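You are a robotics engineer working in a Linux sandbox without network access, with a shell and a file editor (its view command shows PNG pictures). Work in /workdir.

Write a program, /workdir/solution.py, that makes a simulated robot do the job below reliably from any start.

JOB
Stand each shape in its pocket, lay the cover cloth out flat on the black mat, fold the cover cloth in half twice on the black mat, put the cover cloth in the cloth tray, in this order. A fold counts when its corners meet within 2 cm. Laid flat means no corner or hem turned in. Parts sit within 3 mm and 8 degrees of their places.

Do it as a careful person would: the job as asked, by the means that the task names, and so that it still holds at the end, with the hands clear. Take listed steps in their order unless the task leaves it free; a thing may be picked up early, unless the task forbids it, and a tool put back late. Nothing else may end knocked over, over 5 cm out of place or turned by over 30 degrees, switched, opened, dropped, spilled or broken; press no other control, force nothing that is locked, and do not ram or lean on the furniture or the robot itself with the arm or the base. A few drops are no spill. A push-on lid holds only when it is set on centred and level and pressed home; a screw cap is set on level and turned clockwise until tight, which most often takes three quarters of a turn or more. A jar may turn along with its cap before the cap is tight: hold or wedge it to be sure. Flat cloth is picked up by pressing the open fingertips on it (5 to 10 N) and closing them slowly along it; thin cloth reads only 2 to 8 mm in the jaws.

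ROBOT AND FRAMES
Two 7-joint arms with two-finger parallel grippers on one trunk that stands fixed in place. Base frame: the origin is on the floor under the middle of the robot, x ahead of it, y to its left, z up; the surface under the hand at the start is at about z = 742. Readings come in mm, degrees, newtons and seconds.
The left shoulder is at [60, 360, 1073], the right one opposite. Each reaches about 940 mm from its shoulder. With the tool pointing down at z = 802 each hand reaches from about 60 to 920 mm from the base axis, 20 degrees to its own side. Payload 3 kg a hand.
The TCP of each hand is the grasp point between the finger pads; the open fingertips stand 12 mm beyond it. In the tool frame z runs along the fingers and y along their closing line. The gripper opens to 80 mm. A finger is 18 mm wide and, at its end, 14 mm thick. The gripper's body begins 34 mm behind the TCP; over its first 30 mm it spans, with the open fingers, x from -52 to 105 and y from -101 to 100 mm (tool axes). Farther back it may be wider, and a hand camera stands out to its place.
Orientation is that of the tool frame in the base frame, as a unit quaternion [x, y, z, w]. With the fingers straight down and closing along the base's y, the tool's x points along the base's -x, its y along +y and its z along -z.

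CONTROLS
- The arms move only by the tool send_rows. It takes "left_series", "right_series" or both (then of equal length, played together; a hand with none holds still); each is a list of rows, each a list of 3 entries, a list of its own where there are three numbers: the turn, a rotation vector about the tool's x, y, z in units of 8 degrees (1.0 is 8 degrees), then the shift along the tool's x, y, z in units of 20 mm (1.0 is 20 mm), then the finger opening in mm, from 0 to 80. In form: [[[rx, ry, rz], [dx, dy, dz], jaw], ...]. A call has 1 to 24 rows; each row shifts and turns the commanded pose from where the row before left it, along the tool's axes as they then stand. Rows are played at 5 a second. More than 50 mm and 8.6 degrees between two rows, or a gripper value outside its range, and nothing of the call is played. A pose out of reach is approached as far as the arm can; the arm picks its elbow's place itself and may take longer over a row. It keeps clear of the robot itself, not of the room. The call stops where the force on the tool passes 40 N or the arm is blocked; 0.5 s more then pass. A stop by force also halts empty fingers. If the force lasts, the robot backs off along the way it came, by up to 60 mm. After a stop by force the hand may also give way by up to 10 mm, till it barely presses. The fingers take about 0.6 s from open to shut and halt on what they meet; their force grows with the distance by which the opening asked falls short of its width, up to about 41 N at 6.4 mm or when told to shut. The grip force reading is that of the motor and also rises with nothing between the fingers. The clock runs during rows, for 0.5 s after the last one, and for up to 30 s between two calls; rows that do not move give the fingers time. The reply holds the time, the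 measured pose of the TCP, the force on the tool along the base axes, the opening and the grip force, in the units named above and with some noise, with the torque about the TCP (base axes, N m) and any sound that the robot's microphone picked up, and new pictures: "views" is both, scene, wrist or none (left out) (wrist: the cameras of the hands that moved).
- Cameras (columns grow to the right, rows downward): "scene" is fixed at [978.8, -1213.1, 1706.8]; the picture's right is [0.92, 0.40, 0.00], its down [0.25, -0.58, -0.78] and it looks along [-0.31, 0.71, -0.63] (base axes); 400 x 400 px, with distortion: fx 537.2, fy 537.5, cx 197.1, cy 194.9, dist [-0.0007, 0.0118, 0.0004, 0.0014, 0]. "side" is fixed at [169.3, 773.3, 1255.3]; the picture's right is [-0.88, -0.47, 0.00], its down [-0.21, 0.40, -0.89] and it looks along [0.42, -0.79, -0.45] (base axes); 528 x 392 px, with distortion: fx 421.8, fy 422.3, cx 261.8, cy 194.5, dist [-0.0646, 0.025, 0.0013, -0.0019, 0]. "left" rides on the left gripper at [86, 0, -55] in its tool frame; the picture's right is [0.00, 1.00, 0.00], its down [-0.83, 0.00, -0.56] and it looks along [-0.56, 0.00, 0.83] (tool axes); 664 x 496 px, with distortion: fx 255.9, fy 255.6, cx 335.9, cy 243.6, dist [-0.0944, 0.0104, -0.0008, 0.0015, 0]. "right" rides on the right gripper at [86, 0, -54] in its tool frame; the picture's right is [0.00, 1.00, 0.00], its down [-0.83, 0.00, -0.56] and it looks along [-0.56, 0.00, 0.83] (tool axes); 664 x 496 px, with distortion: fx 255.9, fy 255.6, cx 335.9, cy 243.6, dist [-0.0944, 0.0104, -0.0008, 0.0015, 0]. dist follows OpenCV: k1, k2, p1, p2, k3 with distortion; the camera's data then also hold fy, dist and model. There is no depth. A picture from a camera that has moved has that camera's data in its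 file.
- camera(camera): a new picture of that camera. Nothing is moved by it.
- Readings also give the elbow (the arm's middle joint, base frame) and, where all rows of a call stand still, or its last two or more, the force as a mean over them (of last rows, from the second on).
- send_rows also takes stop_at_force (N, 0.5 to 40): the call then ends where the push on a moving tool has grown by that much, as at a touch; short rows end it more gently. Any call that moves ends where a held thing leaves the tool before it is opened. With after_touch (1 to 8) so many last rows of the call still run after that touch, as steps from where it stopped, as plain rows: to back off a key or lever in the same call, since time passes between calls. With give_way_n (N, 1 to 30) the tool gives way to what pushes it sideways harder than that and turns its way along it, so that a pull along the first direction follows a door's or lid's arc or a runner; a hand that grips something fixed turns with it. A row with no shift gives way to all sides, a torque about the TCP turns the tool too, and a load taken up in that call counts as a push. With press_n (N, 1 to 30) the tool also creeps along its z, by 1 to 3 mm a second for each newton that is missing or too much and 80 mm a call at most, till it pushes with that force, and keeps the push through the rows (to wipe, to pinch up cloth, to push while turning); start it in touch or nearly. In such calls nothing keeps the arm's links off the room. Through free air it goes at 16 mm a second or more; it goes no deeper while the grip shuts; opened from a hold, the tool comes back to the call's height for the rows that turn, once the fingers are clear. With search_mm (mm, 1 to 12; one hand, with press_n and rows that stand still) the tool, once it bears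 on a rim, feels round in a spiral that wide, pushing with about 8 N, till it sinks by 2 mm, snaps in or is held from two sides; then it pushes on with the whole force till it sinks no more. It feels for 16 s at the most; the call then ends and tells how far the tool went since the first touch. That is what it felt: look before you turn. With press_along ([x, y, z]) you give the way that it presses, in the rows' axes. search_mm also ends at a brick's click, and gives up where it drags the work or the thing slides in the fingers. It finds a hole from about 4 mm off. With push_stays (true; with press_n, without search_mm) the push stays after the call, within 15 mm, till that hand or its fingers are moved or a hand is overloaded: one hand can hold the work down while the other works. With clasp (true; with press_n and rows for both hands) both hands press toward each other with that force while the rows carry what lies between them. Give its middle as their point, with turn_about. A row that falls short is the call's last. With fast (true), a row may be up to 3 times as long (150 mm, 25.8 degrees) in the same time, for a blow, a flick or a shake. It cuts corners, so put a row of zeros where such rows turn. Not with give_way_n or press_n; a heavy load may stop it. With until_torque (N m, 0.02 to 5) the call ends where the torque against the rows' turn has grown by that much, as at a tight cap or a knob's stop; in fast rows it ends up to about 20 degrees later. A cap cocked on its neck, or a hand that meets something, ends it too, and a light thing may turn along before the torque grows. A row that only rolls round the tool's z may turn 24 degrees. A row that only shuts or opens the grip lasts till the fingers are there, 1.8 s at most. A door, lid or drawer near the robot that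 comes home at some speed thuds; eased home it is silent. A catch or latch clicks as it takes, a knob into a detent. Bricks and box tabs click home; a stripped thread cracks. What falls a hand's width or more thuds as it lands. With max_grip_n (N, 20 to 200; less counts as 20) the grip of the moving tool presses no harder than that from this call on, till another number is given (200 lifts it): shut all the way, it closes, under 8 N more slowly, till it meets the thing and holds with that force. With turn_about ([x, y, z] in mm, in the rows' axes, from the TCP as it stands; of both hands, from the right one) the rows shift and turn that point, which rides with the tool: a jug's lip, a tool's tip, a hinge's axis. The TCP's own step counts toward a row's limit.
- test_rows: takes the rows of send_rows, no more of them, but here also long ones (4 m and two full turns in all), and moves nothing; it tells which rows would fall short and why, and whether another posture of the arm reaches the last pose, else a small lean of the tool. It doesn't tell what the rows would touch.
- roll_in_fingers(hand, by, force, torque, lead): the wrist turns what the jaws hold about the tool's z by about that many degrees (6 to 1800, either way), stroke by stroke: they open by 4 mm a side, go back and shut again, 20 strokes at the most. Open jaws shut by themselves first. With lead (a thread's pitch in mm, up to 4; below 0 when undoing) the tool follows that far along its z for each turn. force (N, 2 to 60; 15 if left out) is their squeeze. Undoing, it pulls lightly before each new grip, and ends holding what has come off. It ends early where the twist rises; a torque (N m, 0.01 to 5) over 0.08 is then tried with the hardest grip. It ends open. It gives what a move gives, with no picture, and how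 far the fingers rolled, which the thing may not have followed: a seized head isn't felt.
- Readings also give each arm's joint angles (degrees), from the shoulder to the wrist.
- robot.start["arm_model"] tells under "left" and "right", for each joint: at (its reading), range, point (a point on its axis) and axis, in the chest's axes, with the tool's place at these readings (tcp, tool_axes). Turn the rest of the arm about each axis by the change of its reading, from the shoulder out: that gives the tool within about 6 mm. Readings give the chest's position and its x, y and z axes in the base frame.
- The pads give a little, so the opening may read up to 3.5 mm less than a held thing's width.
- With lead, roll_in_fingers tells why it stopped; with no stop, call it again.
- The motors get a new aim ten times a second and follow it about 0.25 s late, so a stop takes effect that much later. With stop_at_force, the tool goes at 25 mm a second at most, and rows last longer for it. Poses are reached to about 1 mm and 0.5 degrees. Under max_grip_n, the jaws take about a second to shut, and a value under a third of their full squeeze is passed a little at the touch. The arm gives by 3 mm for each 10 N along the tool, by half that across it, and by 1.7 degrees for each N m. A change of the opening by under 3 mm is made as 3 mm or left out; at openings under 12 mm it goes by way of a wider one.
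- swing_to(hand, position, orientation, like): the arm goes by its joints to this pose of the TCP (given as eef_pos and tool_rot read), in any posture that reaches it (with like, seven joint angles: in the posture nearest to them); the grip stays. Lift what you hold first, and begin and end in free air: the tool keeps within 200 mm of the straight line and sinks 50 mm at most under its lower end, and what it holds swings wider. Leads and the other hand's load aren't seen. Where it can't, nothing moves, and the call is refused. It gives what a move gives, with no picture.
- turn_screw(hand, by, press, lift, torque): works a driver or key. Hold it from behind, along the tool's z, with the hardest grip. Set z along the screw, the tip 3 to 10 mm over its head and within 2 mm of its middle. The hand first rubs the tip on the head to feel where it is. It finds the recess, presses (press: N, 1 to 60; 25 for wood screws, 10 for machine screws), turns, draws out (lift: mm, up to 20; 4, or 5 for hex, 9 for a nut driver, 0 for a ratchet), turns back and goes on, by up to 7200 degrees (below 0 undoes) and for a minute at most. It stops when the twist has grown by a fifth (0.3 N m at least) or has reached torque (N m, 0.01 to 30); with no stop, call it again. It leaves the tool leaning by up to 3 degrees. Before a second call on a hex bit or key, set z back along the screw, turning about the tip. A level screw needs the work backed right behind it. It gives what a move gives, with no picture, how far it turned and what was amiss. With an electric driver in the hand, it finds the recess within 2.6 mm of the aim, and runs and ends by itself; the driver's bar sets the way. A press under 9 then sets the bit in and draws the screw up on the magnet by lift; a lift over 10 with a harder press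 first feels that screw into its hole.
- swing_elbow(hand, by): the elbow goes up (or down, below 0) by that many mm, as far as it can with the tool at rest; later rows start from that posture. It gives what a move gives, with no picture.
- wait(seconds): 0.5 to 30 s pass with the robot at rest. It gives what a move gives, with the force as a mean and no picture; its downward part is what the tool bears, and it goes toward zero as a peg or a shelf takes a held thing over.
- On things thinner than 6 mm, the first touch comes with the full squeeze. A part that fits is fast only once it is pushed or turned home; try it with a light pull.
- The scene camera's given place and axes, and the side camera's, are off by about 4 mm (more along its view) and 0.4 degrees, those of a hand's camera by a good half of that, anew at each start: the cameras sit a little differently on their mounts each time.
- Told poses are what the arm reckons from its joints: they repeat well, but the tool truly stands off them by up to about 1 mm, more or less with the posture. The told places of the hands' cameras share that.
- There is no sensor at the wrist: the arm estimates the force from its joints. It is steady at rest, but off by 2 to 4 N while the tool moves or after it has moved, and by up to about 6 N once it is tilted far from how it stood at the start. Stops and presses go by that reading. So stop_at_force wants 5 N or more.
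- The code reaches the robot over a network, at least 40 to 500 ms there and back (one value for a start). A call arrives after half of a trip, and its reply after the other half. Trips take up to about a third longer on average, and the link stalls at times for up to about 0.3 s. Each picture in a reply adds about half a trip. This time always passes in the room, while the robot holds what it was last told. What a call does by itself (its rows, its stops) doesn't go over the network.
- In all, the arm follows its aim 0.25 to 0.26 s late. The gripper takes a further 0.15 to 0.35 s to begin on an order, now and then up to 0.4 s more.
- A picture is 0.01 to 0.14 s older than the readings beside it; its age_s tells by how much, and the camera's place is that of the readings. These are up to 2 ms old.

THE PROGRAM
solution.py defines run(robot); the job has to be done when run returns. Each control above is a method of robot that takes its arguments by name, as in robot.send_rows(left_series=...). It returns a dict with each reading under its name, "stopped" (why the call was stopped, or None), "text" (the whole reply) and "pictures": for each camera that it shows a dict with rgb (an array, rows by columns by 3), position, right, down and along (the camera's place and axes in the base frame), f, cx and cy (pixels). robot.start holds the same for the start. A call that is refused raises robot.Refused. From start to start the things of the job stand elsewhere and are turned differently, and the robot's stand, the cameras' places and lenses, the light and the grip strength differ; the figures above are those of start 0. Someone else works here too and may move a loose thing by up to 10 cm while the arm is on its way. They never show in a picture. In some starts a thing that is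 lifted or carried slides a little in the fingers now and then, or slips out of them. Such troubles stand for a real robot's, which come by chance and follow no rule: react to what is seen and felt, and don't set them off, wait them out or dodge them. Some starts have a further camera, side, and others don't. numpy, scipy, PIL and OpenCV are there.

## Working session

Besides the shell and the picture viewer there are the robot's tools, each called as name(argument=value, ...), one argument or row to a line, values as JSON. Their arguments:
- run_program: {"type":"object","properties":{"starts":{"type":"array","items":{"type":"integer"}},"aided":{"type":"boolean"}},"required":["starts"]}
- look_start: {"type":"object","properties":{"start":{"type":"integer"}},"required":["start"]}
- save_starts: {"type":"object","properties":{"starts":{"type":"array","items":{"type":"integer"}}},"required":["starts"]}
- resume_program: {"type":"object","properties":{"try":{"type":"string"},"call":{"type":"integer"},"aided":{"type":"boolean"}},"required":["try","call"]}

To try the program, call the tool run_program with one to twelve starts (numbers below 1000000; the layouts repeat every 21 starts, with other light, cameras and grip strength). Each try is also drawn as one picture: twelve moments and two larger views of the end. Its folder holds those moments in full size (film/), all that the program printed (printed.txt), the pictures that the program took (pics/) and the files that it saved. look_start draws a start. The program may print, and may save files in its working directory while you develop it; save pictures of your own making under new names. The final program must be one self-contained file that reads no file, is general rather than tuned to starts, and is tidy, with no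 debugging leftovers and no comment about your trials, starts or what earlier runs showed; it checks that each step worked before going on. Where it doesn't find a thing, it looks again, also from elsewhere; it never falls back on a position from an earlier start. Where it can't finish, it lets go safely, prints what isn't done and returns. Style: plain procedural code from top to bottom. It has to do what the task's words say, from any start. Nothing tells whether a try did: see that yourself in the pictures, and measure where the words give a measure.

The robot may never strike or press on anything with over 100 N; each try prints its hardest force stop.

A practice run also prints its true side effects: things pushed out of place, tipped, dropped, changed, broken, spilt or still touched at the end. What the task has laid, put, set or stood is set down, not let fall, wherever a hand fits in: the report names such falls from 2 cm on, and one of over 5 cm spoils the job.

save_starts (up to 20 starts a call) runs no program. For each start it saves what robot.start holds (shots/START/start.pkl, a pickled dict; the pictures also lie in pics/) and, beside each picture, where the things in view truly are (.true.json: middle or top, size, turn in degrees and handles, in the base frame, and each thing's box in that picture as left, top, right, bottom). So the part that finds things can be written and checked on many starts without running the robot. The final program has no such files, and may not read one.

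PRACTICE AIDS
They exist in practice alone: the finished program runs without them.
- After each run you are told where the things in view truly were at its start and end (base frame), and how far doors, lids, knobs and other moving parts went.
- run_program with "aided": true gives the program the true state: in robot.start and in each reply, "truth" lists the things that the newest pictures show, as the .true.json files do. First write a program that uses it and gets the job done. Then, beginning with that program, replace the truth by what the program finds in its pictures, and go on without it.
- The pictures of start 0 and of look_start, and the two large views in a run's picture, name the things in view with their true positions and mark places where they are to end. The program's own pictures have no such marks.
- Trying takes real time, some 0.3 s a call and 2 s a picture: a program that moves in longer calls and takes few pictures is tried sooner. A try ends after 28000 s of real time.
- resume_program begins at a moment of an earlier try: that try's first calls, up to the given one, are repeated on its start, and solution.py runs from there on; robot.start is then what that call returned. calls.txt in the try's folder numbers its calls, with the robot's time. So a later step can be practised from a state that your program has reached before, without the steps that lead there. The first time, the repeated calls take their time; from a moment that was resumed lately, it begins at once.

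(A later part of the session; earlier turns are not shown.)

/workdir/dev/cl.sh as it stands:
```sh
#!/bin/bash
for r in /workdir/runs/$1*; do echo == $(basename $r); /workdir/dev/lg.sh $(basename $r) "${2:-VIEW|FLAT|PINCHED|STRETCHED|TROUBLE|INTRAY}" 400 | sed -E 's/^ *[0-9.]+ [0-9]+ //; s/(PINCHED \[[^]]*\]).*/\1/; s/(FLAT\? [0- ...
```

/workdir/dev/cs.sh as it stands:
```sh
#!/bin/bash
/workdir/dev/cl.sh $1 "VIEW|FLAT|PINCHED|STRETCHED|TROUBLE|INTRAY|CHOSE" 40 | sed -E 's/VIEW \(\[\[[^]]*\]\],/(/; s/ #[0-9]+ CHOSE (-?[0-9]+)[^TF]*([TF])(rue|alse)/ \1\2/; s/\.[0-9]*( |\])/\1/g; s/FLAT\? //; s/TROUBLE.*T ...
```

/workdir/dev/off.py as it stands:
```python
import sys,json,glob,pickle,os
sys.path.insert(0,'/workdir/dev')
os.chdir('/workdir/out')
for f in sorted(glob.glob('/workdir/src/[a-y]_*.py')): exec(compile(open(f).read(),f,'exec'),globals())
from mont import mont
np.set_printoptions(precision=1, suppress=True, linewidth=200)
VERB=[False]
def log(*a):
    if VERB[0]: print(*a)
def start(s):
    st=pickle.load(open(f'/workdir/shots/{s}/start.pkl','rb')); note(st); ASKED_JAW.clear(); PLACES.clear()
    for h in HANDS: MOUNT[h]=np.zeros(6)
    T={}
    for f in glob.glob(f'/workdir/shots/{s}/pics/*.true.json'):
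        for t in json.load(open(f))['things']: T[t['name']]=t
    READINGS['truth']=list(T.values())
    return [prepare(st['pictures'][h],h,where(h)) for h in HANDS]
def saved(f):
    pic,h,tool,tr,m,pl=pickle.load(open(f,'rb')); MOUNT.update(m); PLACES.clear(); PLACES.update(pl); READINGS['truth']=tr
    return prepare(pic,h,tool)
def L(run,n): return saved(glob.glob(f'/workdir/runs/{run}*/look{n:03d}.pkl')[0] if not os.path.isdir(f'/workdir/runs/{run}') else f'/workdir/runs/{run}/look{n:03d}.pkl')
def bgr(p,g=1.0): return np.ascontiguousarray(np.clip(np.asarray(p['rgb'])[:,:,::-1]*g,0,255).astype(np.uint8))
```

run_program(
  starts=[5,2,16,13],
  aided=true,
)

```text
start 5: the program ran to its end; ended at 313 s after 179 calls; force stops 0; side effects: none; picture: runs/046_start5/film.png
truly, at the start (base frame, mm): shape board middle [726.0, 286.0, 750.0], turned -138.0 degrees; square prism middle [538.0, 350.0, 762.0], turned 6.0 degrees; thick cylinder middle [480.0, 256.0, 758.0], turned -84.0 degrees; hexagonal prism middle [514.0, 175.0, 761.0], turned 121.0 degrees; triangular prism middle [444.0, 339.0, 760.0], turned -114.0 degrees; thin cylinder middle [558.0, 244.0, 765.0], turned 81.0 degrees; flat slab middle [442.0, 179.0, 758.0], turned -108.0 degrees; diamond prism middle [512.0, 408.0, 760.0], turned -23.0 degrees; oval prism middle [674.0, 461.0, 759.0], turned -97.0 degrees; cover cloth middle [652.0, -38.0, 763.0], its own corners [[544.0, 43.0, 750.0], [596.0, -104.0, 743.0], [652.0, -55.0, 793.0], [719.0, 68.0, 743.0]], 28% lying open; black mat top [630.0, -70.0, 742.0], turned -90.0 degrees; cloth tray top [572.0, -492.0, 744.0], turned -102.0 degrees; cloth tray middle [572.0, -492.0, 757.0], turned -102.0 degrees
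truly, at the end (base frame, mm): shape board middle [726.0, 286.0, 750.0], turned -138.0 degrees; square prism middle [538.0, 350.0, 762.0], turned 6.0 degrees; thick cylinder middle [480.0, 256.0, 758.0], turned -84.0 degrees; hexagonal prism middle [514.0, 175.0, 761.0], turned 121.0 degrees; triangular prism middle [444.0, 339.0, 760.0], turned -114.0 degrees; thin cylinder middle [558.0, 244.0, 765.0], turned 81.0 degrees; flat slab middle [442.0, 179.0, 758.0], turned -108.0 degrees; diamond prism middle [512.0, 408.0, 760.0], turned -23.0 degrees; oval prism middle [674.0, 461.0, 759.0], turned -97.0 degrees; cover cloth middle [564.0, -470.0, 754.0], its own corners [[603.0, -363.0, 741.0], [674.0, -449.0, 745.0], [675.0, -433.0, 754.0], [594.0, -345.0, 762.0]], 28% lying open; black mat top [630.0, -70.0, 742.0], turned -90.0 degrees; cloth tray top [568.0, -510.0, 744.0], turned -102.0 degrees; cloth tray middle [568.0, -510.0, 757.0], turned -102.0 degrees

start 2: the program ran to its end; ended at 321 s after 183 calls; force stops 0; side effects: none; picture: runs/046_start2/film.png
truly, at the start (base frame, mm): shape board middle [736.0, 241.0, 750.0], turned 104.0 degrees; square prism middle [538.0, 293.0, 762.0], turned 84.0 degrees; thick cylinder middle [577.0, 105.0, 758.0], turned 131.0 degrees; hexagonal prism middle [581.0, 240.0, 761.0], turned -102.0 degrees; triangular prism middle [580.0, 401.0, 760.0], turned 83.0 degrees; thin cylinder middle [590.0, 313.0, 765.0], turned -20.0 degrees; flat slab middle [589.0, 178.0, 758.0], turned -120.0 degrees; diamond prism middle [480.0, 333.0, 760.0], turned 120.0 degrees; oval prism middle [517.0, 395.0, 759.0], turned 76.0 degrees; cover cloth middle [670.0, -238.0, 763.0], its own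 corners [[564.0, -150.0, 746.0], [592.0, -306.0, 743.0], [686.0, -263.0, 796.0], [719.0, -133.0, 745.0]], 29% lying open; black mat top [680.0, -170.0, 742.0], turned -90.0 degrees; cloth tray top [675.0, -579.0, 744.0], turned -98.0 degrees; cloth tray middle [675.0, -579.0, 757.0], turned -98.0 degrees
truly, at the end (base frame, mm): shape board middle [736.0, 241.0, 750.0], turned 104.0 degrees; square prism middle [538.0, 293.0, 762.0], turned 84.0 degrees; thick cylinder middle [577.0, 105.0, 758.0], turned 131.0 degrees; hexagonal prism middle [581.0, 240.0, 761.0], turned -102.0 degrees; triangular prism middle [580.0, 401.0, 760.0], turned 83.0 degrees; thin cylinder middle [590.0, 313.0, 765.0], turned -20.0 degrees; flat slab middle [589.0, 178.0, 758.0], turned -120.0 degrees; diamond prism middle [480.0, 333.0, 760.0], turned 120.0 degrees; oval prism middle [517.0, 395.0, 759.0], turned 76.0 degrees; cover cloth middle [696.0, -166.0, 743.0], its own corners [[815.0, 16.0, 743.0], [810.0, -334.0, 758.0], [508.0, -345.0, 743.0], [526.0, 25.0, 743.0]], 87% lying open; black mat top [680.0, -170.0, 742.0], turned -90.0 degrees; cloth tray top [675.0, -579.0, 744.0], turned -98.0 degrees; cloth tray middle [675.0, -579.0, 757.0], turned -98.0 degrees

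start 16: the program ran to its end; ended at 377 s after 184 calls; force stops 5, the hardest at 40 N; side effects: none; picture: runs/046_start16/film.png
truly, at the start (base frame, mm): shape board middle [573.0, 254.0, 750.0], turned -174.0 degrees; square prism middle [300.0, 334.0, 762.0], turned -48.0 degrees; thick cylinder middle [328.0, 443.0, 758.0], turned -38.0 degrees; hexagonal prism middle [380.0, 338.0, 761.0], turned -101.0 degrees; triangular prism middle [483.0, 479.0, 760.0], turned 155.0 degrees; thin cylinder middle [289.0, 256.0, 765.0], turned -95.0 degrees; flat slab middle [315.0, 200.0, 758.0], turned -112.0 degrees; diamond prism middle [373.0, 261.0, 760.0], turned -113.0 degrees; oval prism middle [545.0, 416.0, 759.0], turned -58.0 degrees; cover cloth middle [481.0, -91.0, 761.0], its own corners [[381.0, 17.0, 743.0], [420.0, -133.0, 743.0], [511.0, -112.0, 789.0], [568.0, -6.0, 743.0]], 28% lying open; black mat top [480.0, -70.0, 742.0], turned -90.0 degrees; cloth tray top [555.0, -467.0, 744.0], turned -99.0 degrees; cloth tray middle [555.0, -467.0, 757.0], turned -99.0 degrees
truly, at the end (base frame, mm): shape board middle [573.0, 254.0, 750.0], turned -174.0 degrees; square prism middle [300.0, 334.0, 762.0], turned -48.0 degrees; thick cylinder middle [328.0, 443.0, 758.0], turned -38.0 degrees; hexagonal prism middle [380.0, 338.0, 761.0], turned -101.0 degrees; triangular prism middle [483.0, 479.0, 760.0], turned 155.0 degrees; thin cylinder middle [289.0, 256.0, 765.0], turned -95.0 degrees; flat slab middle [315.0, 200.0, 758.0], turned -112.0 degrees; diamond prism middle [373.0, 261.0, 760.0], turned -113.0 degrees; oval prism middle [545.0, 416.0, 759.0], turned -58.0 degrees; cover cloth middle [600.0,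 -154.0, 756.0], its own corners [[440.0, -295.0, 761.0], [576.0, -219.0, 746.0], [600.0, 92.0, 743.0], [584.0, -217.0, 764.0]], 25% lying open; black mat top [480.0, -70.0, 742.0], turned -90.0 degrees; cloth tray top [555.0, -467.0, 744.0], turned -99.0 degrees; cloth tray middle [555.0, -467.0, 757.0], turned -99.0 degrees
Starting over with the cloth: a hand did not get to its place
Starting over with the cloth: a hand did not get to its place
Starting over with the cloth: the cloth is not in the fingers

start 13: the program ran to its end; ended at 317 s after 175 calls; force stops 1, the hardest at 40 N; side effects: none; picture: runs/046_start13/film.png
truly, at the start (base frame, mm): shape board middle [776.0, 190.0, 750.0], turned 66.0 degrees; square prism middle [570.0, 229.0, 762.0], turned -63.0 degrees; thick cylinder middle [408.0, 118.0, 758.0], turned -74.0 degrees; hexagonal prism middle [516.0, 55.0, 761.0], turned 102.0 degrees; triangular prism middle [458.0, 321.0, 760.0], turned -152.0 degrees; thin cylinder middle [586.0, 56.0, 765.0], turned -137.0 degrees; flat slab middle [431.0, 52.0, 758.0], turned 177.0 degrees; diamond prism middle [419.0, 237.0, 760.0], turned -156.0 degrees; oval prism middle [597.0, 153.0, 759.0], turned -113.0 degrees; cover cloth middle [619.0, -231.0, 762.0], its own corners [[520.0, -147.0, 746.0], [559.0, -299.0, 743.0], [606.0, -269.0, 775.0], [685.0, -139.0, 745.0]], 28% lying open; black mat top [580.0, -220.0, 742.0], turned -90.0 degrees; cloth tray top [580.0, -637.0, 744.0], turned -91.0 degrees
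truly, at the end (base frame, mm): shape board middle [776.0, 190.0, 750.0], turned 66.0 degrees; square prism middle [570.0, 229.0, 762.0], turned -63.0 degrees; thick cylinder middle [408.0, 118.0, 758.0], turned -74.0 degrees; hexagonal prism middle [516.0, 55.0, 761.0], turned 102.0 degrees; triangular prism middle [458.0, 321.0, 760.0], turned -152.0 degrees; thin cylinder middle [586.0, 56.0, 765.0], turned -137.0 degrees; flat slab middle [431.0, 52.0, 758.0], turned 177.0 degrees; diamond prism middle [419.0, 237.0, 760.0], turned -156.0 degrees; oval prism middle [597.0, 153.0, 759.0], turned -113.0 degrees; cover cloth middle [595.0, -251.0, 744.0], its own corners [[413.0, -71.0, 743.0], [722.0, -68.0, 744.0], [730.0, -336.0, 755.0], [420.0, -441.0, 742.0]], 86% lying open; black mat top [580.0, -220.0, 742.0], turned -90.0 degrees; cloth tray top [580.0, -637.0, 744.0], turned -91.0 degrees; cloth tray middle [580.0, -637.0, 757.0], turned -91.0 degrees
```

```bash
cd /workdir; dev/cs.sh 046; grep -h -E "EDGE|ELBOW" runs/046*/log.txt | head; python3 dev/v1.py 046 2.8 9
```

```text
== 046_start13
#24 (0.28,810) [241 184 244 135] 45 260 -67F P [2.2,2] gap 192.90
#46 (0.5,794) [254 298 269 241] 32 486 -17T P [2.2,2] gap 348.20
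#68 (0.72,772) [339 320 289 335] 29 710 -41T P [6.5,2] gap 336.70
#89 (0.75,764) draw [298 332 306 336] 22 [109 19]
#101 (0.9,764) draw [373 335 376 330] 20 [2 1] FLAT? [373 335 376 330] 20 890 15T P [6.1,2] gap 316.00
#121 (0.82,780) [329 338 344 333] 28 809 -16T P [2.5,2] gap 309.70
#141 (0.91,773) [338 372 343 370] 21 899 23T P [2.2,6] gap 310.50
#161 (0.77,773) [333 325 314 334 ] 10 758 11T P [2.2,2] gap 297 #175 !! the cloth does not lie flat |  
== 046_start16
#25 (0.28,797) [286 172 194 160] 29 260 -17T P [2.7,4] gap 239.70
#45 (0.77,776) [300 367 292 357] 31 765 -4T P [2.2,2] gap 345 #60 TROUBLE a hand did not get to its place
#76 (0.85,757) [309 369 301 367] 18 796 -13F P [2.4,2] gap 345.30
#96 (0.89,773) [337 371 339 373] 18 904 -0T P [2.2,4] gap 345 #111 TROUBLE a hand did not get to its place
#127 (0.84,752) [298 368 304 373] 7 797 -17F P [4.6,2] gap 346.00
#147 (0.96,761) [362 373 366 368] 15 961 -15T P [1.9,2] gap 521 #156 TROUBLE the cloth is not in the fingers
#170 (0.21,784) [167 280 164 247] 57 185 2T P [5.7,3] gap 316 #184 !! the cloth does not lie flat |  
== 046_start2
#24 (0.29,807) [254 152 216 165] 29 264 -43T P [2.2,10] gap 288.70
#45 (0.54,782) [236 291 284 278] 31 519 -45T P [2.2,2] gap 334.70
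#65 (0.84,763) [300 349 341 373] 10 825 -73T P [2,1] gap 328.80
#85 (0.86,761) [318 374 325 361] 13 844 -30T P [2,2] gap 342.80
#105 (0.84,755) draw [306 366 306 372 ] 18 [104 -8]
#117 (0.98,756) draw [375 368 374 366 ] 23 [4 1] FLAT? [375 368 374 366 ] 23 976 -24T P [2.2,2] gap 341.90
#137 (0.89,762) [331 363 341 363] 20 874 -47T P [2,2] gap 339.80
#157 (0.85,748) draw [308 370 304 369] 8 [103 10]
#169 (0.99,753) draw [376 368 372 369] 13 [ 5 -0] FLAT? [376 368 372 369] 13 983 -37T P [2,1] gap 347 #183 !! the cloth does not lie flat |  
== 046_start5
#24 (0.28,809) [258 212 206 119] 35 265 -35T P [2.3,2] gap 268.70
#44 (0.69,774) [298 354 258 365] 31 695 -7T P [2,2] gap 344.60
#64 (0.84,764) draw [306 368 302 368 ] 27 [104 13]
#76 (0.98,759) draw [376 370 372 364] 19 [3 0] FLAT? [376 370 372 364] 19 977 -4T P [2,2] gap 347.40
#96 (0.88,758) [342 357 340 370] 14 889 -40T P [2,2] gap 344.70
#116 (0.84,746) draw [289 364 308 376] 6 [111 -18 ]
#129 (0.98,749) draw [373 364 375 373] 6 [ 2 -2] FLAT? [373 364 375 373] 6 989 P [1.8,2]
#147 (0.5,756) 1 [191 369 183 381] 8 P [2.5,2]
#166 (0.28,775) 2 [195 201 188 201 ] 16 P [1]
#179 INTRAY ([[603,-363,741 674,-449,745 675,-433,754 594,-345,762]],0.28,781) 
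  37.0   48 #24 EDGE 346.5746590516652
  75.7  166 #41 ELBOW right [-54.6, -30.6, 52.4, 147.6, 29.2, 55.7, -78.8] [-0.6, -19.3, -0.7, 149.2, -0.4, 49.8, -56.1]
 162.6  330 #84 ELBOW right [101.1, 60.7, -110.9, 143.9, 56.7, 78.0, -99.7] [-12.7, -19.6, 11.0, 149.0, 5.3, 50.3, -60.8]
  41.4   48 #20 ELBOW left [-5.0, -25.6, 46.5, 147.0, 22.9, 53.5, -30.3] [43.5, -17.8, -1.5, 147.9, -0.5, 49.8, -12.5]
  44.8   57 #25 EDGE 246.23557224673698
 140.4  266 #70 ELBOW left [-17.5, -33.3, 57.8, 145.7, 33.3, 58.4, -38.4] [43.8, -17.9, -1.7, 147.5, -0.2, 50.4, -12.8]
 143.0  268 #71 ELBOW right [-27.5, -51.1, 51.7, 157.6, 41.5, 66.4, -63.7] [25.0, -33.3, -0.4, 160.6, -0.8, 52.5, -30.3]
 236.3  429 #121 ELBOW left [-16.5, -32.2, 56.9, 145.8, 32.0, 57.4, -37.4] [43.4, -17.9, -1.4, 147.6, -0.4, 50.0, -12.6]
 238.9  431 #122 ELBOW right [-28.4, -51.2, 51.9, 157.1, 41.7, 66.9, -63.9] [24.8, -33.1, -0.7, 160.0, -0.4, 53.0, -30.4]
 337.2  626 #165 ELBOW right [132.8, 77.2, -116.9, 154.2, 60.5, 89.5, -79.5] [24.8, -33.1, -0.3, 160.1, -0.5, 53.0, -30.3]
```

View /workdir/out/m1.png

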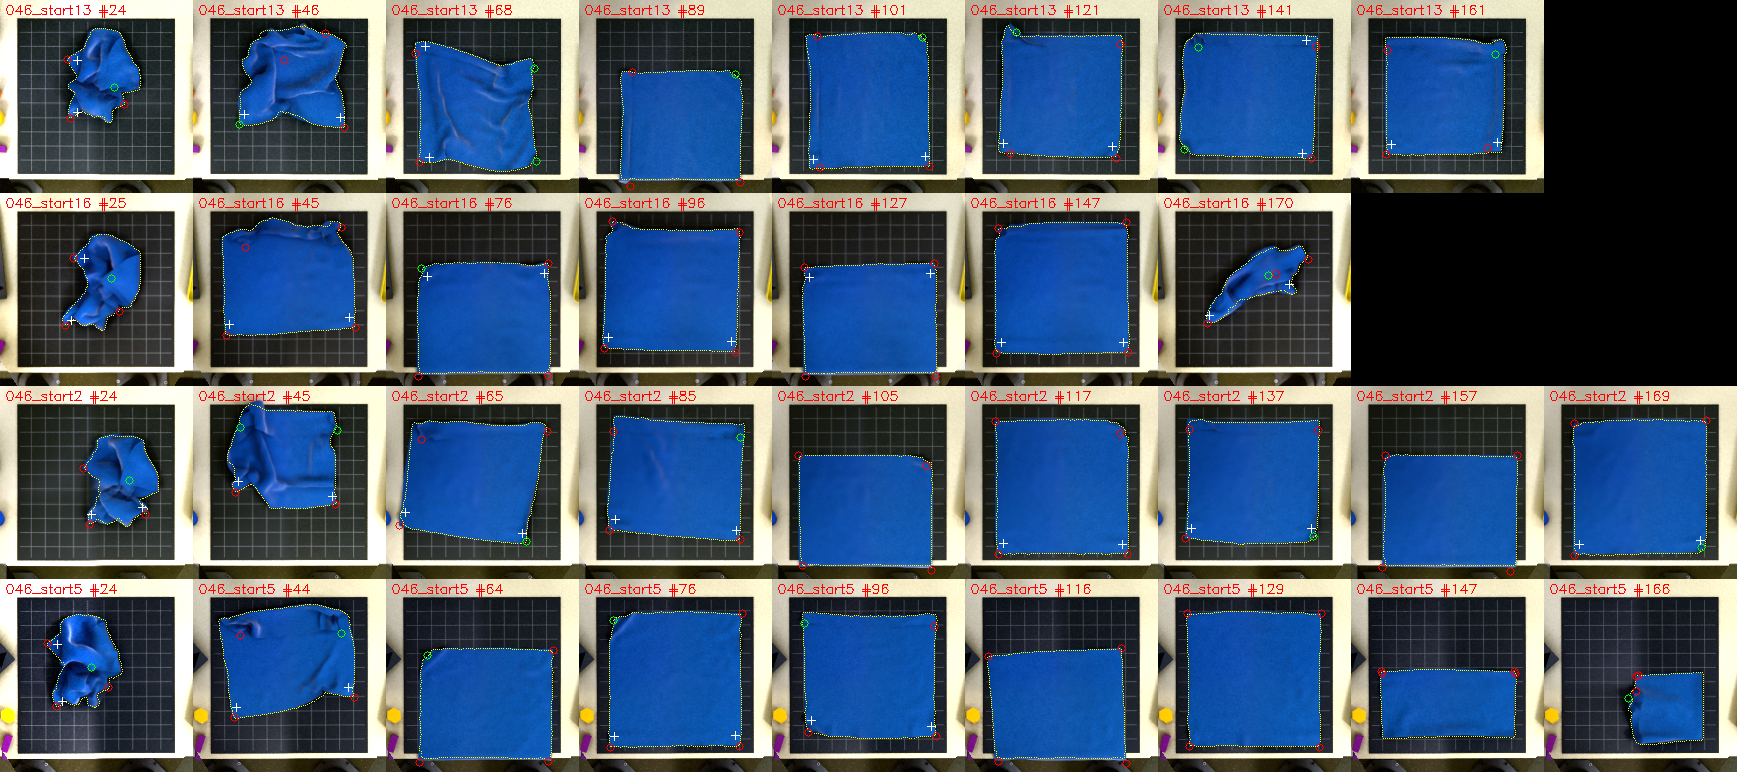

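```bash
cd /workdir; wc -l src/*.py; cat src/a_base.py
```

```text
  439 src/a_base.py
  642 src/b_shapes.py
  467 src/c_cloth.py
    6 src/z_main.py
 1554 total
"""Stands eight shapes in their pockets, lays the cloth flat, folds it twice and puts it in the tray.

Lengths are in mm and angles in degrees, in the base frame. A pose is the array
[x, y, z, yaw, lean_x, lean_y, jaw]: yaw is the heading in which the hand's camera faces, and lean is
how far the fingers point away from straight down, as a vector in the plane of the table.
"""
import itertools

import cv2
import numpy as np
from scipy.optimize import least_squares
from scipy.spatial.transform import Rotation
import time, pickle, traceback  #D

HANDS = ("left", "right")
SIDE = {"left": 1.0, "right": -1.0}
OTHER = {"left": "right", "right": "left"}
TABLE_Z = 740.0
MAT_Z = 742.0
MAT_HALF = 218.0
GRID_LINES = np.arange(-180, 181, 40.0)

READINGS = {}                                       # the robot's latest readings
ASKED_JAW = {}                                      # the opening last asked of each hand
MOUNT = {hand: np.zeros(6) for hand in HANDS}       # turn and shift of each camera on its mount
PLACES = {}                                         # where things were last seen


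class Trouble(Exception):
    """A step did not work out."""


DEV = {'t0': time.time(), 'n': 0}  #D
def log(*a):  #D
    if 'file' not in DEV: DEV['file'] = open('log.txt', 'w'); np.set_printoptions(precision=1, suppress=True, linewidth=250)  #D
    print('%6.1f %4d #%d' % (READINGS.get('t', 0), time.time() - DEV['t0'], DEV['n'] - 1), *[str(x).replace('\n', '') for x in a], file=DEV['file'], flush=True)  #D
def truth(name):  #D
    return next((t for t in READINGS.get('truth') or [] if t['name'] == name), {})  #D
# ---------------------------------------------------------------- geometry

def norm(vector):
    return float(np.linalg.norm(vector))


def unit(vector):
    return np.asarray(vector, float) / max(norm(vector), 1e-9)


def wrap(angle, period=360.0):
    return (angle + period / 2) % period - period / 2


def heading(vector):
    return float(np.degrees(np.arctan2(vector[1], vector[0])))


def toward(angle):
    return np.stack([np.cos(np.radians(angle)), np.sin(np.radians(angle))], -1)


def placed(points, place):
    """Points of a thing's own plane, with the thing at place = (x, y, yaw)."""
    return np.asarray(points, float) @ np.array([toward(place[2]), toward(place[2] + 90)]) + place[:2]


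def at_height(points, z):
    points = np.asarray(points, float)
    return np.concatenate([points, np.full(points.shape[:-1] + (1,), z)], -1)


def rectangle(half_x, half_y):
    return np.array([[half_x, half_y], [-half_x, half_y], [-half_x, -half_y], [half_x, -half_y]], float)


def hull(points):
    points = np.asarray(points, float)
    return points[cv2.convexHull(points.astype(np.float32), returnPoints=False)[:, 0]]


def ring_points(ring, count):
    """So many points, evenly spread along a closed line."""
    ring = np.vstack([ring, ring[:1]])
    way = np.append(0, np.cumsum(np.linalg.norm(np.diff(ring, axis=0), axis=1)))
    stops = np.linspace(0, way[-1], count, endpoint=False)
    return np.column_stack([np.interp(stops, way, values) for values in ring.T])


def side_normals(polygon):
    """Outward normals of the sides of a counter-clockwise polygon."""
    sides = np.roll(polygon, -1, 0) - polygon
    return sides[:, ::-1] * [1, -1] / np.linalg.norm(sides, axis=1, keepdims=True)


def along_sides(polygon, spacing):
    """Points spread along a polygon's sides, and their outward normals."""
    points, normals = [], []
    for start, end, normal in zip(polygon, np.roll(polygon, -1, 0), side_normals(polygon)):
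        count = max(1, round(norm(end - start) / spacing))
        points += [start + (end - start) * (k + 0.5) / count for k in range(count)]
        normals += [normal] * count
    return np.array(points), np.array(normals)


def gap_between(first, second):
    """The room between two convex polygons; below zero where they overlap."""
    ways = np.vstack([side_normals(first), -side_normals(second)]).T
    return float(((second @ ways).min(0) - (first @ ways).max(0)).max())


# ---------------------------------------------------------------- moving

def pose(xy, z, yaw=0.0, lean=(0, 0), jaw=np.nan):
    return np.array([xy[0], xy[1], z, yaw, lean[0], lean[1], jaw], float)


def shifted(start, by=(0, 0), z=None, up=0.0, jaw=np.nan):
    return pose(start[:2] + by, (start[2] if z is None else z) + up, start[3], start[4:6], jaw)


def lean_matrix(lean):
    return Rotation.from_rotvec([lean[1], -lean[0], 0], degrees=True).as_matrix()


def tool_axes(target):
    spin = Rotation.from_euler("z", target[3], degrees=True).as_matrix()
    return lean_matrix(target[4:6]) @ spin @ np.diag([-1.0, 1.0, -1.0])


def shoulder(hand):
    return np.array([60.0, 360.0 * SIDE[hand], 1073.0])


def outward(hand, xy):
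    return unit(np.asarray(xy[:2]) - shoulder(hand)[:2])


def easy_yaw(hand, xy):
    """The yaw in the middle of the wrist's range at this place."""
    return heading(outward(hand, xy)) - 45 * SIDE[hand]


def wrist_yaw(hand, yaw, xy):
    """The yaw within the wrist's range that comes nearest to this heading."""
    middle = easy_yaw(hand, xy)
    return middle + float(np.clip(wrap(yaw - middle), -150, 150))


def spare_reach(hand, target):
    """How much farther the arm could stretch at this pose."""
    fingers = tool_axes(target)[:, 2]
    arm = target[:3] - 207 * fingers - shoulder(hand)
    along = arm @ fingers
    return 712 - float(np.hypot(along, norm(arm - along * fingers) - 88))


def within_reach(hand, target):
    """The pose, drawn toward the shoulder as far as need be."""
    while spare_reach(hand, target) < 25:
        target = shifted(target, -10 * outward(hand, target), jaw=target[6])
    return target


def note(reply):
    READINGS.update(reply)
    DEV['n'] += 1  #D
    return reply


def where(hand):
    axes = Rotation.from_quat(READINGS[hand + "_tool_rot"]).as_matrix()
    position = READINGS[hand + "_eef_pos"]
    lean = unit(axes[:2, 2]) * np.degrees(np.arccos(np.clip(-axes[2, 2], -1, 1)))
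    yaw = heading(-(lean_matrix(lean).T @ axes)[:2, 0])
    by_joint = heading(outward(hand, position)) + SIDE[hand] * READINGS[hand + "_joint angles"][6]
    return pose(position, position[2], by_joint + wrap(yaw - by_joint), lean, ASKED_JAW.get(hand, opening(hand)))


def opening(hand):
    return float(np.clip(READINGS[hand + "_grip_width"], 0, 80))


def move(robot, paths, step=45.0, **options):
    """Leads each hand through its poses, the hands in step with each other. Tells whether all arrived."""
    paths = {hand: np.vstack([where(hand), path]) for hand, path in paths.items()}
    turn_step = 22.0 if options.get("fast") else 7.8
    rows = {hand: [] for hand in paths}
    for leg in range(1, len(next(iter(paths.values())))):
        changes = [path[leg] - path[leg - 1] for path in paths.values()]
        count = int(max(max(norm(change[:3]) / step, norm(change[3:6] * [1, 1.15, 1.15]) / turn_step)
                        for change in changes)) + 1
        for hand, path in paths.items():
            if np.isnan(path[leg, 6]):
                path[leg, 6] = path[leg - 1, 6]
            between = np.linspace(path[leg - 1], path[leg], count + 1)
            for before, after in zip(between, between[1:]):
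                to_tool = tool_axes(before).T
                turn = Rotation.from_matrix(to_tool @ tool_axes(after)).as_rotvec(degrees=True)
                shift = to_tool @ (after[:3] - before[:3])
                rows[hand].append([(turn / 8).tolist(), (shift / 20).tolist(), float(path[leg, 6])])
    for first in range(0, len(next(iter(rows.values()))), 24):
        series = {hand + "_series": rows[hand][first:first + 24] for hand in paths}
        if note(robot.send_rows(**series, **options))["stopped"]:
            log('   stopped:', READINGS['stopped'][:120])  #D
            break
    ASKED_JAW.update({hand: path[-1, 6] for hand, path in paths.items()})
    misses = [where(hand) - path[-1] for hand, path in paths.items()]
    for (h, w), m in zip(paths.items(), misses): log('  mv', h[0], np.round(w[-1]).astype(int).tolist(), 'err', m[:6], 'F', READINGS[h + '_wrist_force'], 'w', opening(h), READINGS[h + '_grip_force'], 'q', np.round(READINGS[h + '_joint angles']).astype(int).tolist(), READINGS['text'].split('chest axes')[1].partition('\n')[2][:300], READINGS['text'][:200] if norm(m[:3]) > 8 and not READINGS['stopped'] else '')  #D
    return not READINGS["stopped"] and all(norm(miss[:3]) < 8 and norm(miss[3:6]) < 4 for miss in misses)


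def go(robot, paths, step=45.0, **options):
    """A move that has to arrive; if it merely fell short, it is given a second go."""
    ends = {hand: np.atleast_2d(path)[-1] for hand, path in paths.items()}
    if not move(robot, paths, step, **options) and (READINGS["stopped"] or not move(robot, ends, step, **options)):
        raise Trouble("a hand did not get to its place")


def travel(robot, hand, target):
    """Takes a hand through free air, rising first and sinking last; by its joints if need be."""
    start = where(hand)
    top = max(start[2], target[2])
    path = [shifted(start, z=min(top, max(start[2], 850))), shifted(target, z=min(top, max(target[2], 850))), target]
    if move(robot, {hand: path}) or move(robot, {hand: [shifted(where(hand), z=path[0][2])] + path[1:]}):
        return
    try:
        note(robot.swing_to(hand=hand, position=path[1][:3].tolist(),
                            orientation=Rotation.from_matrix(tool_axes(target)).as_quat().tolist()))
    except robot.Refused as refusal:
        raise Trouble("a hand cannot get to its place") from refusal
    log('SWUNG', hand, where(hand))  #D
    last = target.copy()
    last[3] = where(hand)[3] + wrap(target[3] - where(hand)[3])
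    go(robot, {hand: last})


def hold_still(robot, hands, jaws, **options):
    """Rows that only set the fingers' opening."""
    rows = [[[0, 0, 0], [0, 0, 0], float(jaw)] for jaw in jaws]
    note(robot.send_rows(**{hand + "_series": rows for hand in hands}, **options))
    ASKED_JAW.update({hand: float(jaws[-1]) for hand in hands})
    for h in hands: log('  jaw', h[0], jaws, READINGS[h + '_eef_pos'], 'F', READINGS[h + '_wrist_force'], 'w', opening(h), READINGS[h + '_grip_force'], READINGS['stopped'] or '', READINGS['text'].split('chest axes')[1].partition('\n')[2][:300])  #D


def straighten_arm(robot, hand):
    """Brings an elbow that has wandered back up, with the hand in free air."""
    joints = list(READINGS[hand + "_joint angles"])
    if max(abs(joints[0]), abs(joints[2])) > 45:
        try:
            note(robot.swing_to(hand=hand, position=READINGS[hand + "_eef_pos"], orientation=READINGS[hand + "_tool_rot"],
                                like=[10, 20, 5, joints[3], 0, 60, joints[6]]))
        except robot.Refused:
            print(f"The {hand} arm keeps its posture.")
        log('ELBOW', hand, joints, READINGS[hand + "_joint angles"])  #D


def stand_aside(robot, hand):
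    rest = pose((430, 430 * SIDE[hand]), 1000)
    if norm((where(hand) - rest)[:3]) > 30:
        travel(robot, hand, rest)


# ---------------------------------------------------------------- seeing

def camera_frame(picture, mount=None):
    """The camera's place and its axes (right, down, along), set right by how it sits on its mount."""
    mount = MOUNT[picture["hand"]] if mount is None else mount
    axes = np.array([picture["right"], picture["down"], picture["along"]], float).T
    return picture["position"] + axes @ mount[3:], axes @ Rotation.from_rotvec(mount[:3], degrees=True).as_matrix()


def to_rays(picture, points, mount=None):
    """Points of the room as the pinhole camera sees them, at unit depth."""
    origin, axes = camera_frame(picture, mount)
    local = (points - origin) @ axes
    return local[..., :2] / np.maximum(local[..., 2:], 1e-3)


def to_pixels(picture, points):
    x, y = np.moveaxis(np.clip(to_rays(picture, points), -4, 4), -1, 0)
    k1, k2, p1, p2, k3 = picture["dist"]
    r = x * x + y * y
    gain = 1 + r * (k1 + r * (k2 + r * k3))
    return np.stack([picture["cx"] + picture["f"] * (x * gain + 2 * p1 * x * y + p2 * (r + 2 * x * x)),
                     picture["cy"] + picture["fy"] * (y * gain + 2 * p2 * x * y + p1 * (r + 2 * y * y))], -1)


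def pixel_rays(picture, pixels):
    lens = np.array([[picture["f"], 0, picture["cx"]], [0, picture["fy"], picture["cy"]], [0, 0, 1]])
    return cv2.undistortPointsIter(np.asarray(pixels, float).reshape(-1, 1, 2), lens, np.array(picture["dist"], float),
                                   None, None, (cv2.TERM_CRITERIA_COUNT, 25, 0))[:, 0]


def onto_plane(picture, rays, z, mount=None):
    origin, axes = camera_frame(picture, mount)
    ways = at_height(rays, 1.0) @ axes.T
    return origin[:2] + ways[..., :2] * (z - origin[2]) / np.minimum(ways[..., 2:], -1e-3)


def depth_at(picture, ray, z):
    return float((at_height(onto_plane(picture, ray, z), z) - picture["position"]) @ np.array(picture["along"]))


def prepare(picture, hand, tool):
    """Adds white-balanced colours, and a mask of what the hand's own gripper leaves in view."""
    picture = dict(picture, hand=hand, tool=tool, position=np.array(picture["position"], float))
    rgb = cv2.GaussianBlur(np.asarray(picture["rgb"], np.float32), (0, 0), 0.7)
    height, width = rgb.shape[:2]
    gripper_white = rgb[int(0.92 * height):int(0.98 * height), int(0.3 * width):int(0.7 * width)].mean((0, 1))
    picture["colour"] = rgb * (gripper_white.mean() / gripper_white)
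    picture["hsv"] = cv2.cvtColor(picture["colour"], cv2.COLOR_RGB2HSV)
    picture["grey"] = picture["colour"].mean(2)
    free = np.zeros((height, width), np.uint8)
    free[3:int(0.81 * height), 3:-3] = 1
    half = tool[6] / 2
    tip = [(x, y, z) for x in (-10, 10) for y in (half - 1, half + 16) for z in (17, -9)]
    link = [(x, y, z) for x in (-13, 13) for y, z in ((half + 3, -9), (half + 19, -9), (half / 2 + 8, -38), (half / 2 + 44, -34))]
    for side, part in itertools.product((-1, 1), (tip, link)):
        corners = (np.array(part) * [1, side, 1]) @ tool_axes(tool).T + tool[:3]
        cv2.fillConvexPoly(free, hull(to_pixels(picture, corners)).astype(np.int32), 0)
    picture["free"] = cv2.erode(free, np.ones((5, 5), np.uint8))
    return picture


def look(robot, hand):
    picture = note(robot.camera(camera=hand))["pictures"][hand]
    pickle.dump((picture, hand, shifted(where(hand), jaw=opening(hand)), READINGS.get('truth'), MOUNT, PLACES), open('look%03d.pkl' % (DEV['n'] - 1), 'wb'))  #D
    return prepare(picture, hand, shifted(where(hand), jaw=opening(hand)))


def sample(picture, layer, points):
    """What a layer of the picture holds at a grid of points of the room; zero outside the picture."""
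    pixels = to_pixels(picture, points).astype(np.float32)
    return cv2.remap(np.asarray(layer, np.float32), pixels[..., 0], pixels[..., 1], cv2.INTER_LINEAR)


def floor_grid(low, high, cell, z):
    """The points of a level map whose rows run along x and whose columns run along y."""
    xs, ys = np.arange(low[0], high[0], cell), np.arange(low[1], high[1], cell)
    return at_height(np.stack(np.meshgrid(xs, ys, indexing="ij"), -1), z)


def disc(radius):
    return cv2.getStructuringElement(cv2.MORPH_ELLIPSE, (2 * radius + 1, 2 * radius + 1))


def colour_mask(picture, colour):
    hue, hue_range, least_saturation = colour
    hsv = picture["hsv"]
    return ((abs(wrap(hsv[..., 0] - hue)) < hue_range) & (hsv[..., 1] > least_saturation)
            & (hsv[..., 1] * hsv[..., 2] > 14))


def peak_offsets(response, offsets):
    """Where each row of the response peaks, and how high."""
    rows = np.arange(len(response))
    best = np.clip(response.argmax(1), 1, len(offsets) - 2)
    before, top, after = (response[rows, best + k] for k in (-1, 0, 1))
    fraction = np.clip((after - before) / np.maximum(4 * top - 2 * before - 2 * after, 1e-6), -0.5, 0.5)
    return offsets[best] + fraction * (offsets[1] - offsets[0]), top


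# ---------------------------------------------------------------- the mat and the cameras' mounts

def mat_outline():
    return PLACES["mat"] + rectangle(MAT_HALF, MAT_HALF)


def locate_mat(pictures):
    """The middle of the dark square with light table all round it."""
    grid = floor_grid((100, -650), (1100, 450), 4.0, MAT_Z)
    dark = np.zeros(grid.shape[:2], np.float32)
    for picture in pictures:
        red = picture["colour"][..., 0]
        light = red > 0.5 * np.percentile(red[picture["free"] > 0], 92)
        dark += sample(picture, np.where(light, -1.0, 1.0) * picture["free"], grid)
    offsets = abs(np.arange(-60, 61) * 4.0)
    beyond = np.maximum.outer(offsets, offsets) - MAT_HALF
    pattern = -np.sign(beyond) * (abs(beyond) < 16)
    score = cv2.filter2D(np.clip(dark, -1, 1), -1, pattern / abs(pattern).sum(), borderType=cv2.BORDER_CONSTANT)
    log('mat score', score.max())  #D
    if score.max() < 0.45:
        raise Trouble("the mat is not to be seen")
    return grid[np.unravel_index(score.argmax(), score.shape)][:2]


def trace_grid(picture, mat, search):
    """Finds the mat's printed lines: the rays to them, their places on the mat and their normals."""
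    lines = np.array([(line, along) for line in GRID_LINES for along in np.arange(-205, 206, 10.0)])
    points = np.vstack([lines, lines[:, ::-1]])
    normals = np.repeat(np.eye(2), len(lines), 0)
    offsets = np.arange(-search - 4, search + 4.1, 0.5)
    probes = at_height(placed(points[:, None] + normals[:, None] * offsets[:, None], mat), MAT_Z)
    grey = cv2.GaussianBlur(sample(picture, picture["grey"], probes), (5, 1), 1.2)
    ridge = grey[:, 8:-8] / (np.maximum(grey[:, :-16], grey[:, 16:]) + 3)
    found, strength = peak_offsets(grey[:, 8:-8] * (ridge > 1.12), offsets[8:-8])
    plain = picture["free"] * (picture["hsv"][..., 1] * picture["hsv"][..., 2] < 16)
    seen = at_height(placed(points + normals * found[:, None], mat), MAT_Z)
    near = np.linalg.norm(seen - picture["position"], axis=1) < 1.7 * (picture["position"][2] - MAT_Z)
    good = (strength > 0) & near & (sample(picture, plain, probes).min(1) > 0.5)
    return to_rays(picture, seen[good]), points[good], normals[good]


def grid_misfit(guess, traces):
    """Guess holds the mat's place and both mounts; the mounts are expected to be only a little off."""
    mounts = dict(zip(HANDS, guess[3:].reshape(2, 6)))
    misfits = [mount / [0.25, 0.25, 0.25, 2.5, 2.5, 3.5] for mount in mounts.values()]
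    for picture, (rays, points, normals) in traces:
        seen = onto_plane(picture, rays, MAT_Z, mounts[picture["hand"]])
        misfits.append(((seen - placed(points, guess[:3])) * normals).sum(1))
    return np.concatenate(misfits)


def fit_mounts(pictures, middle):
    """Settles the mat's place and the cameras' mounts so that all pictures agree on the grid."""
    guess = np.concatenate([middle, [0], MOUNT["left"], MOUNT["right"]])
    for search in (12, 5, 2):
        traces = [(picture, trace_grid(picture, guess[:3], search)) for picture in pictures]
        guess = least_squares(grid_misfit, guess, args=(traces,), loss="soft_l1", f_scale=0.5).x
        MOUNT.update(zip(HANDS, guess[3:].reshape(2, 6)))
    log('MOUNT', np.round(guess, 2).tolist(), [len(t[1][0]) for t in traces], 'rms', np.median(abs(grid_misfit(guess, traces))), truth('black mat').get('top'))  #D
    return guess[:2]


def study_mat(robot):
    pictures = [look(robot, hand) for hand in HANDS]
    try:
        middle = locate_mat(pictures)
    except Trouble:
        for hand in HANDS:
            travel(robot, hand, pose((600, 200 * SIDE[hand] - 80), 1100, lean=(-12, 0)))
            pictures.append(look(robot, hand))
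        middle = locate_mat(pictures)
    for hand in reversed(HANDS):
        stand_aside(robot, OTHER[hand])
        for offset, yaw in (((-130, 20), 0), ((-60, 150), -80), ((0, 150), -160)):
            spot = middle + np.array(offset) * [1, SIDE[hand]]
            travel(robot, hand, pose(spot, 910, yaw * SIDE[hand]))
            pictures.append(look(robot, hand))
    PLACES["mat"] = fit_mounts(pictures, middle)
```

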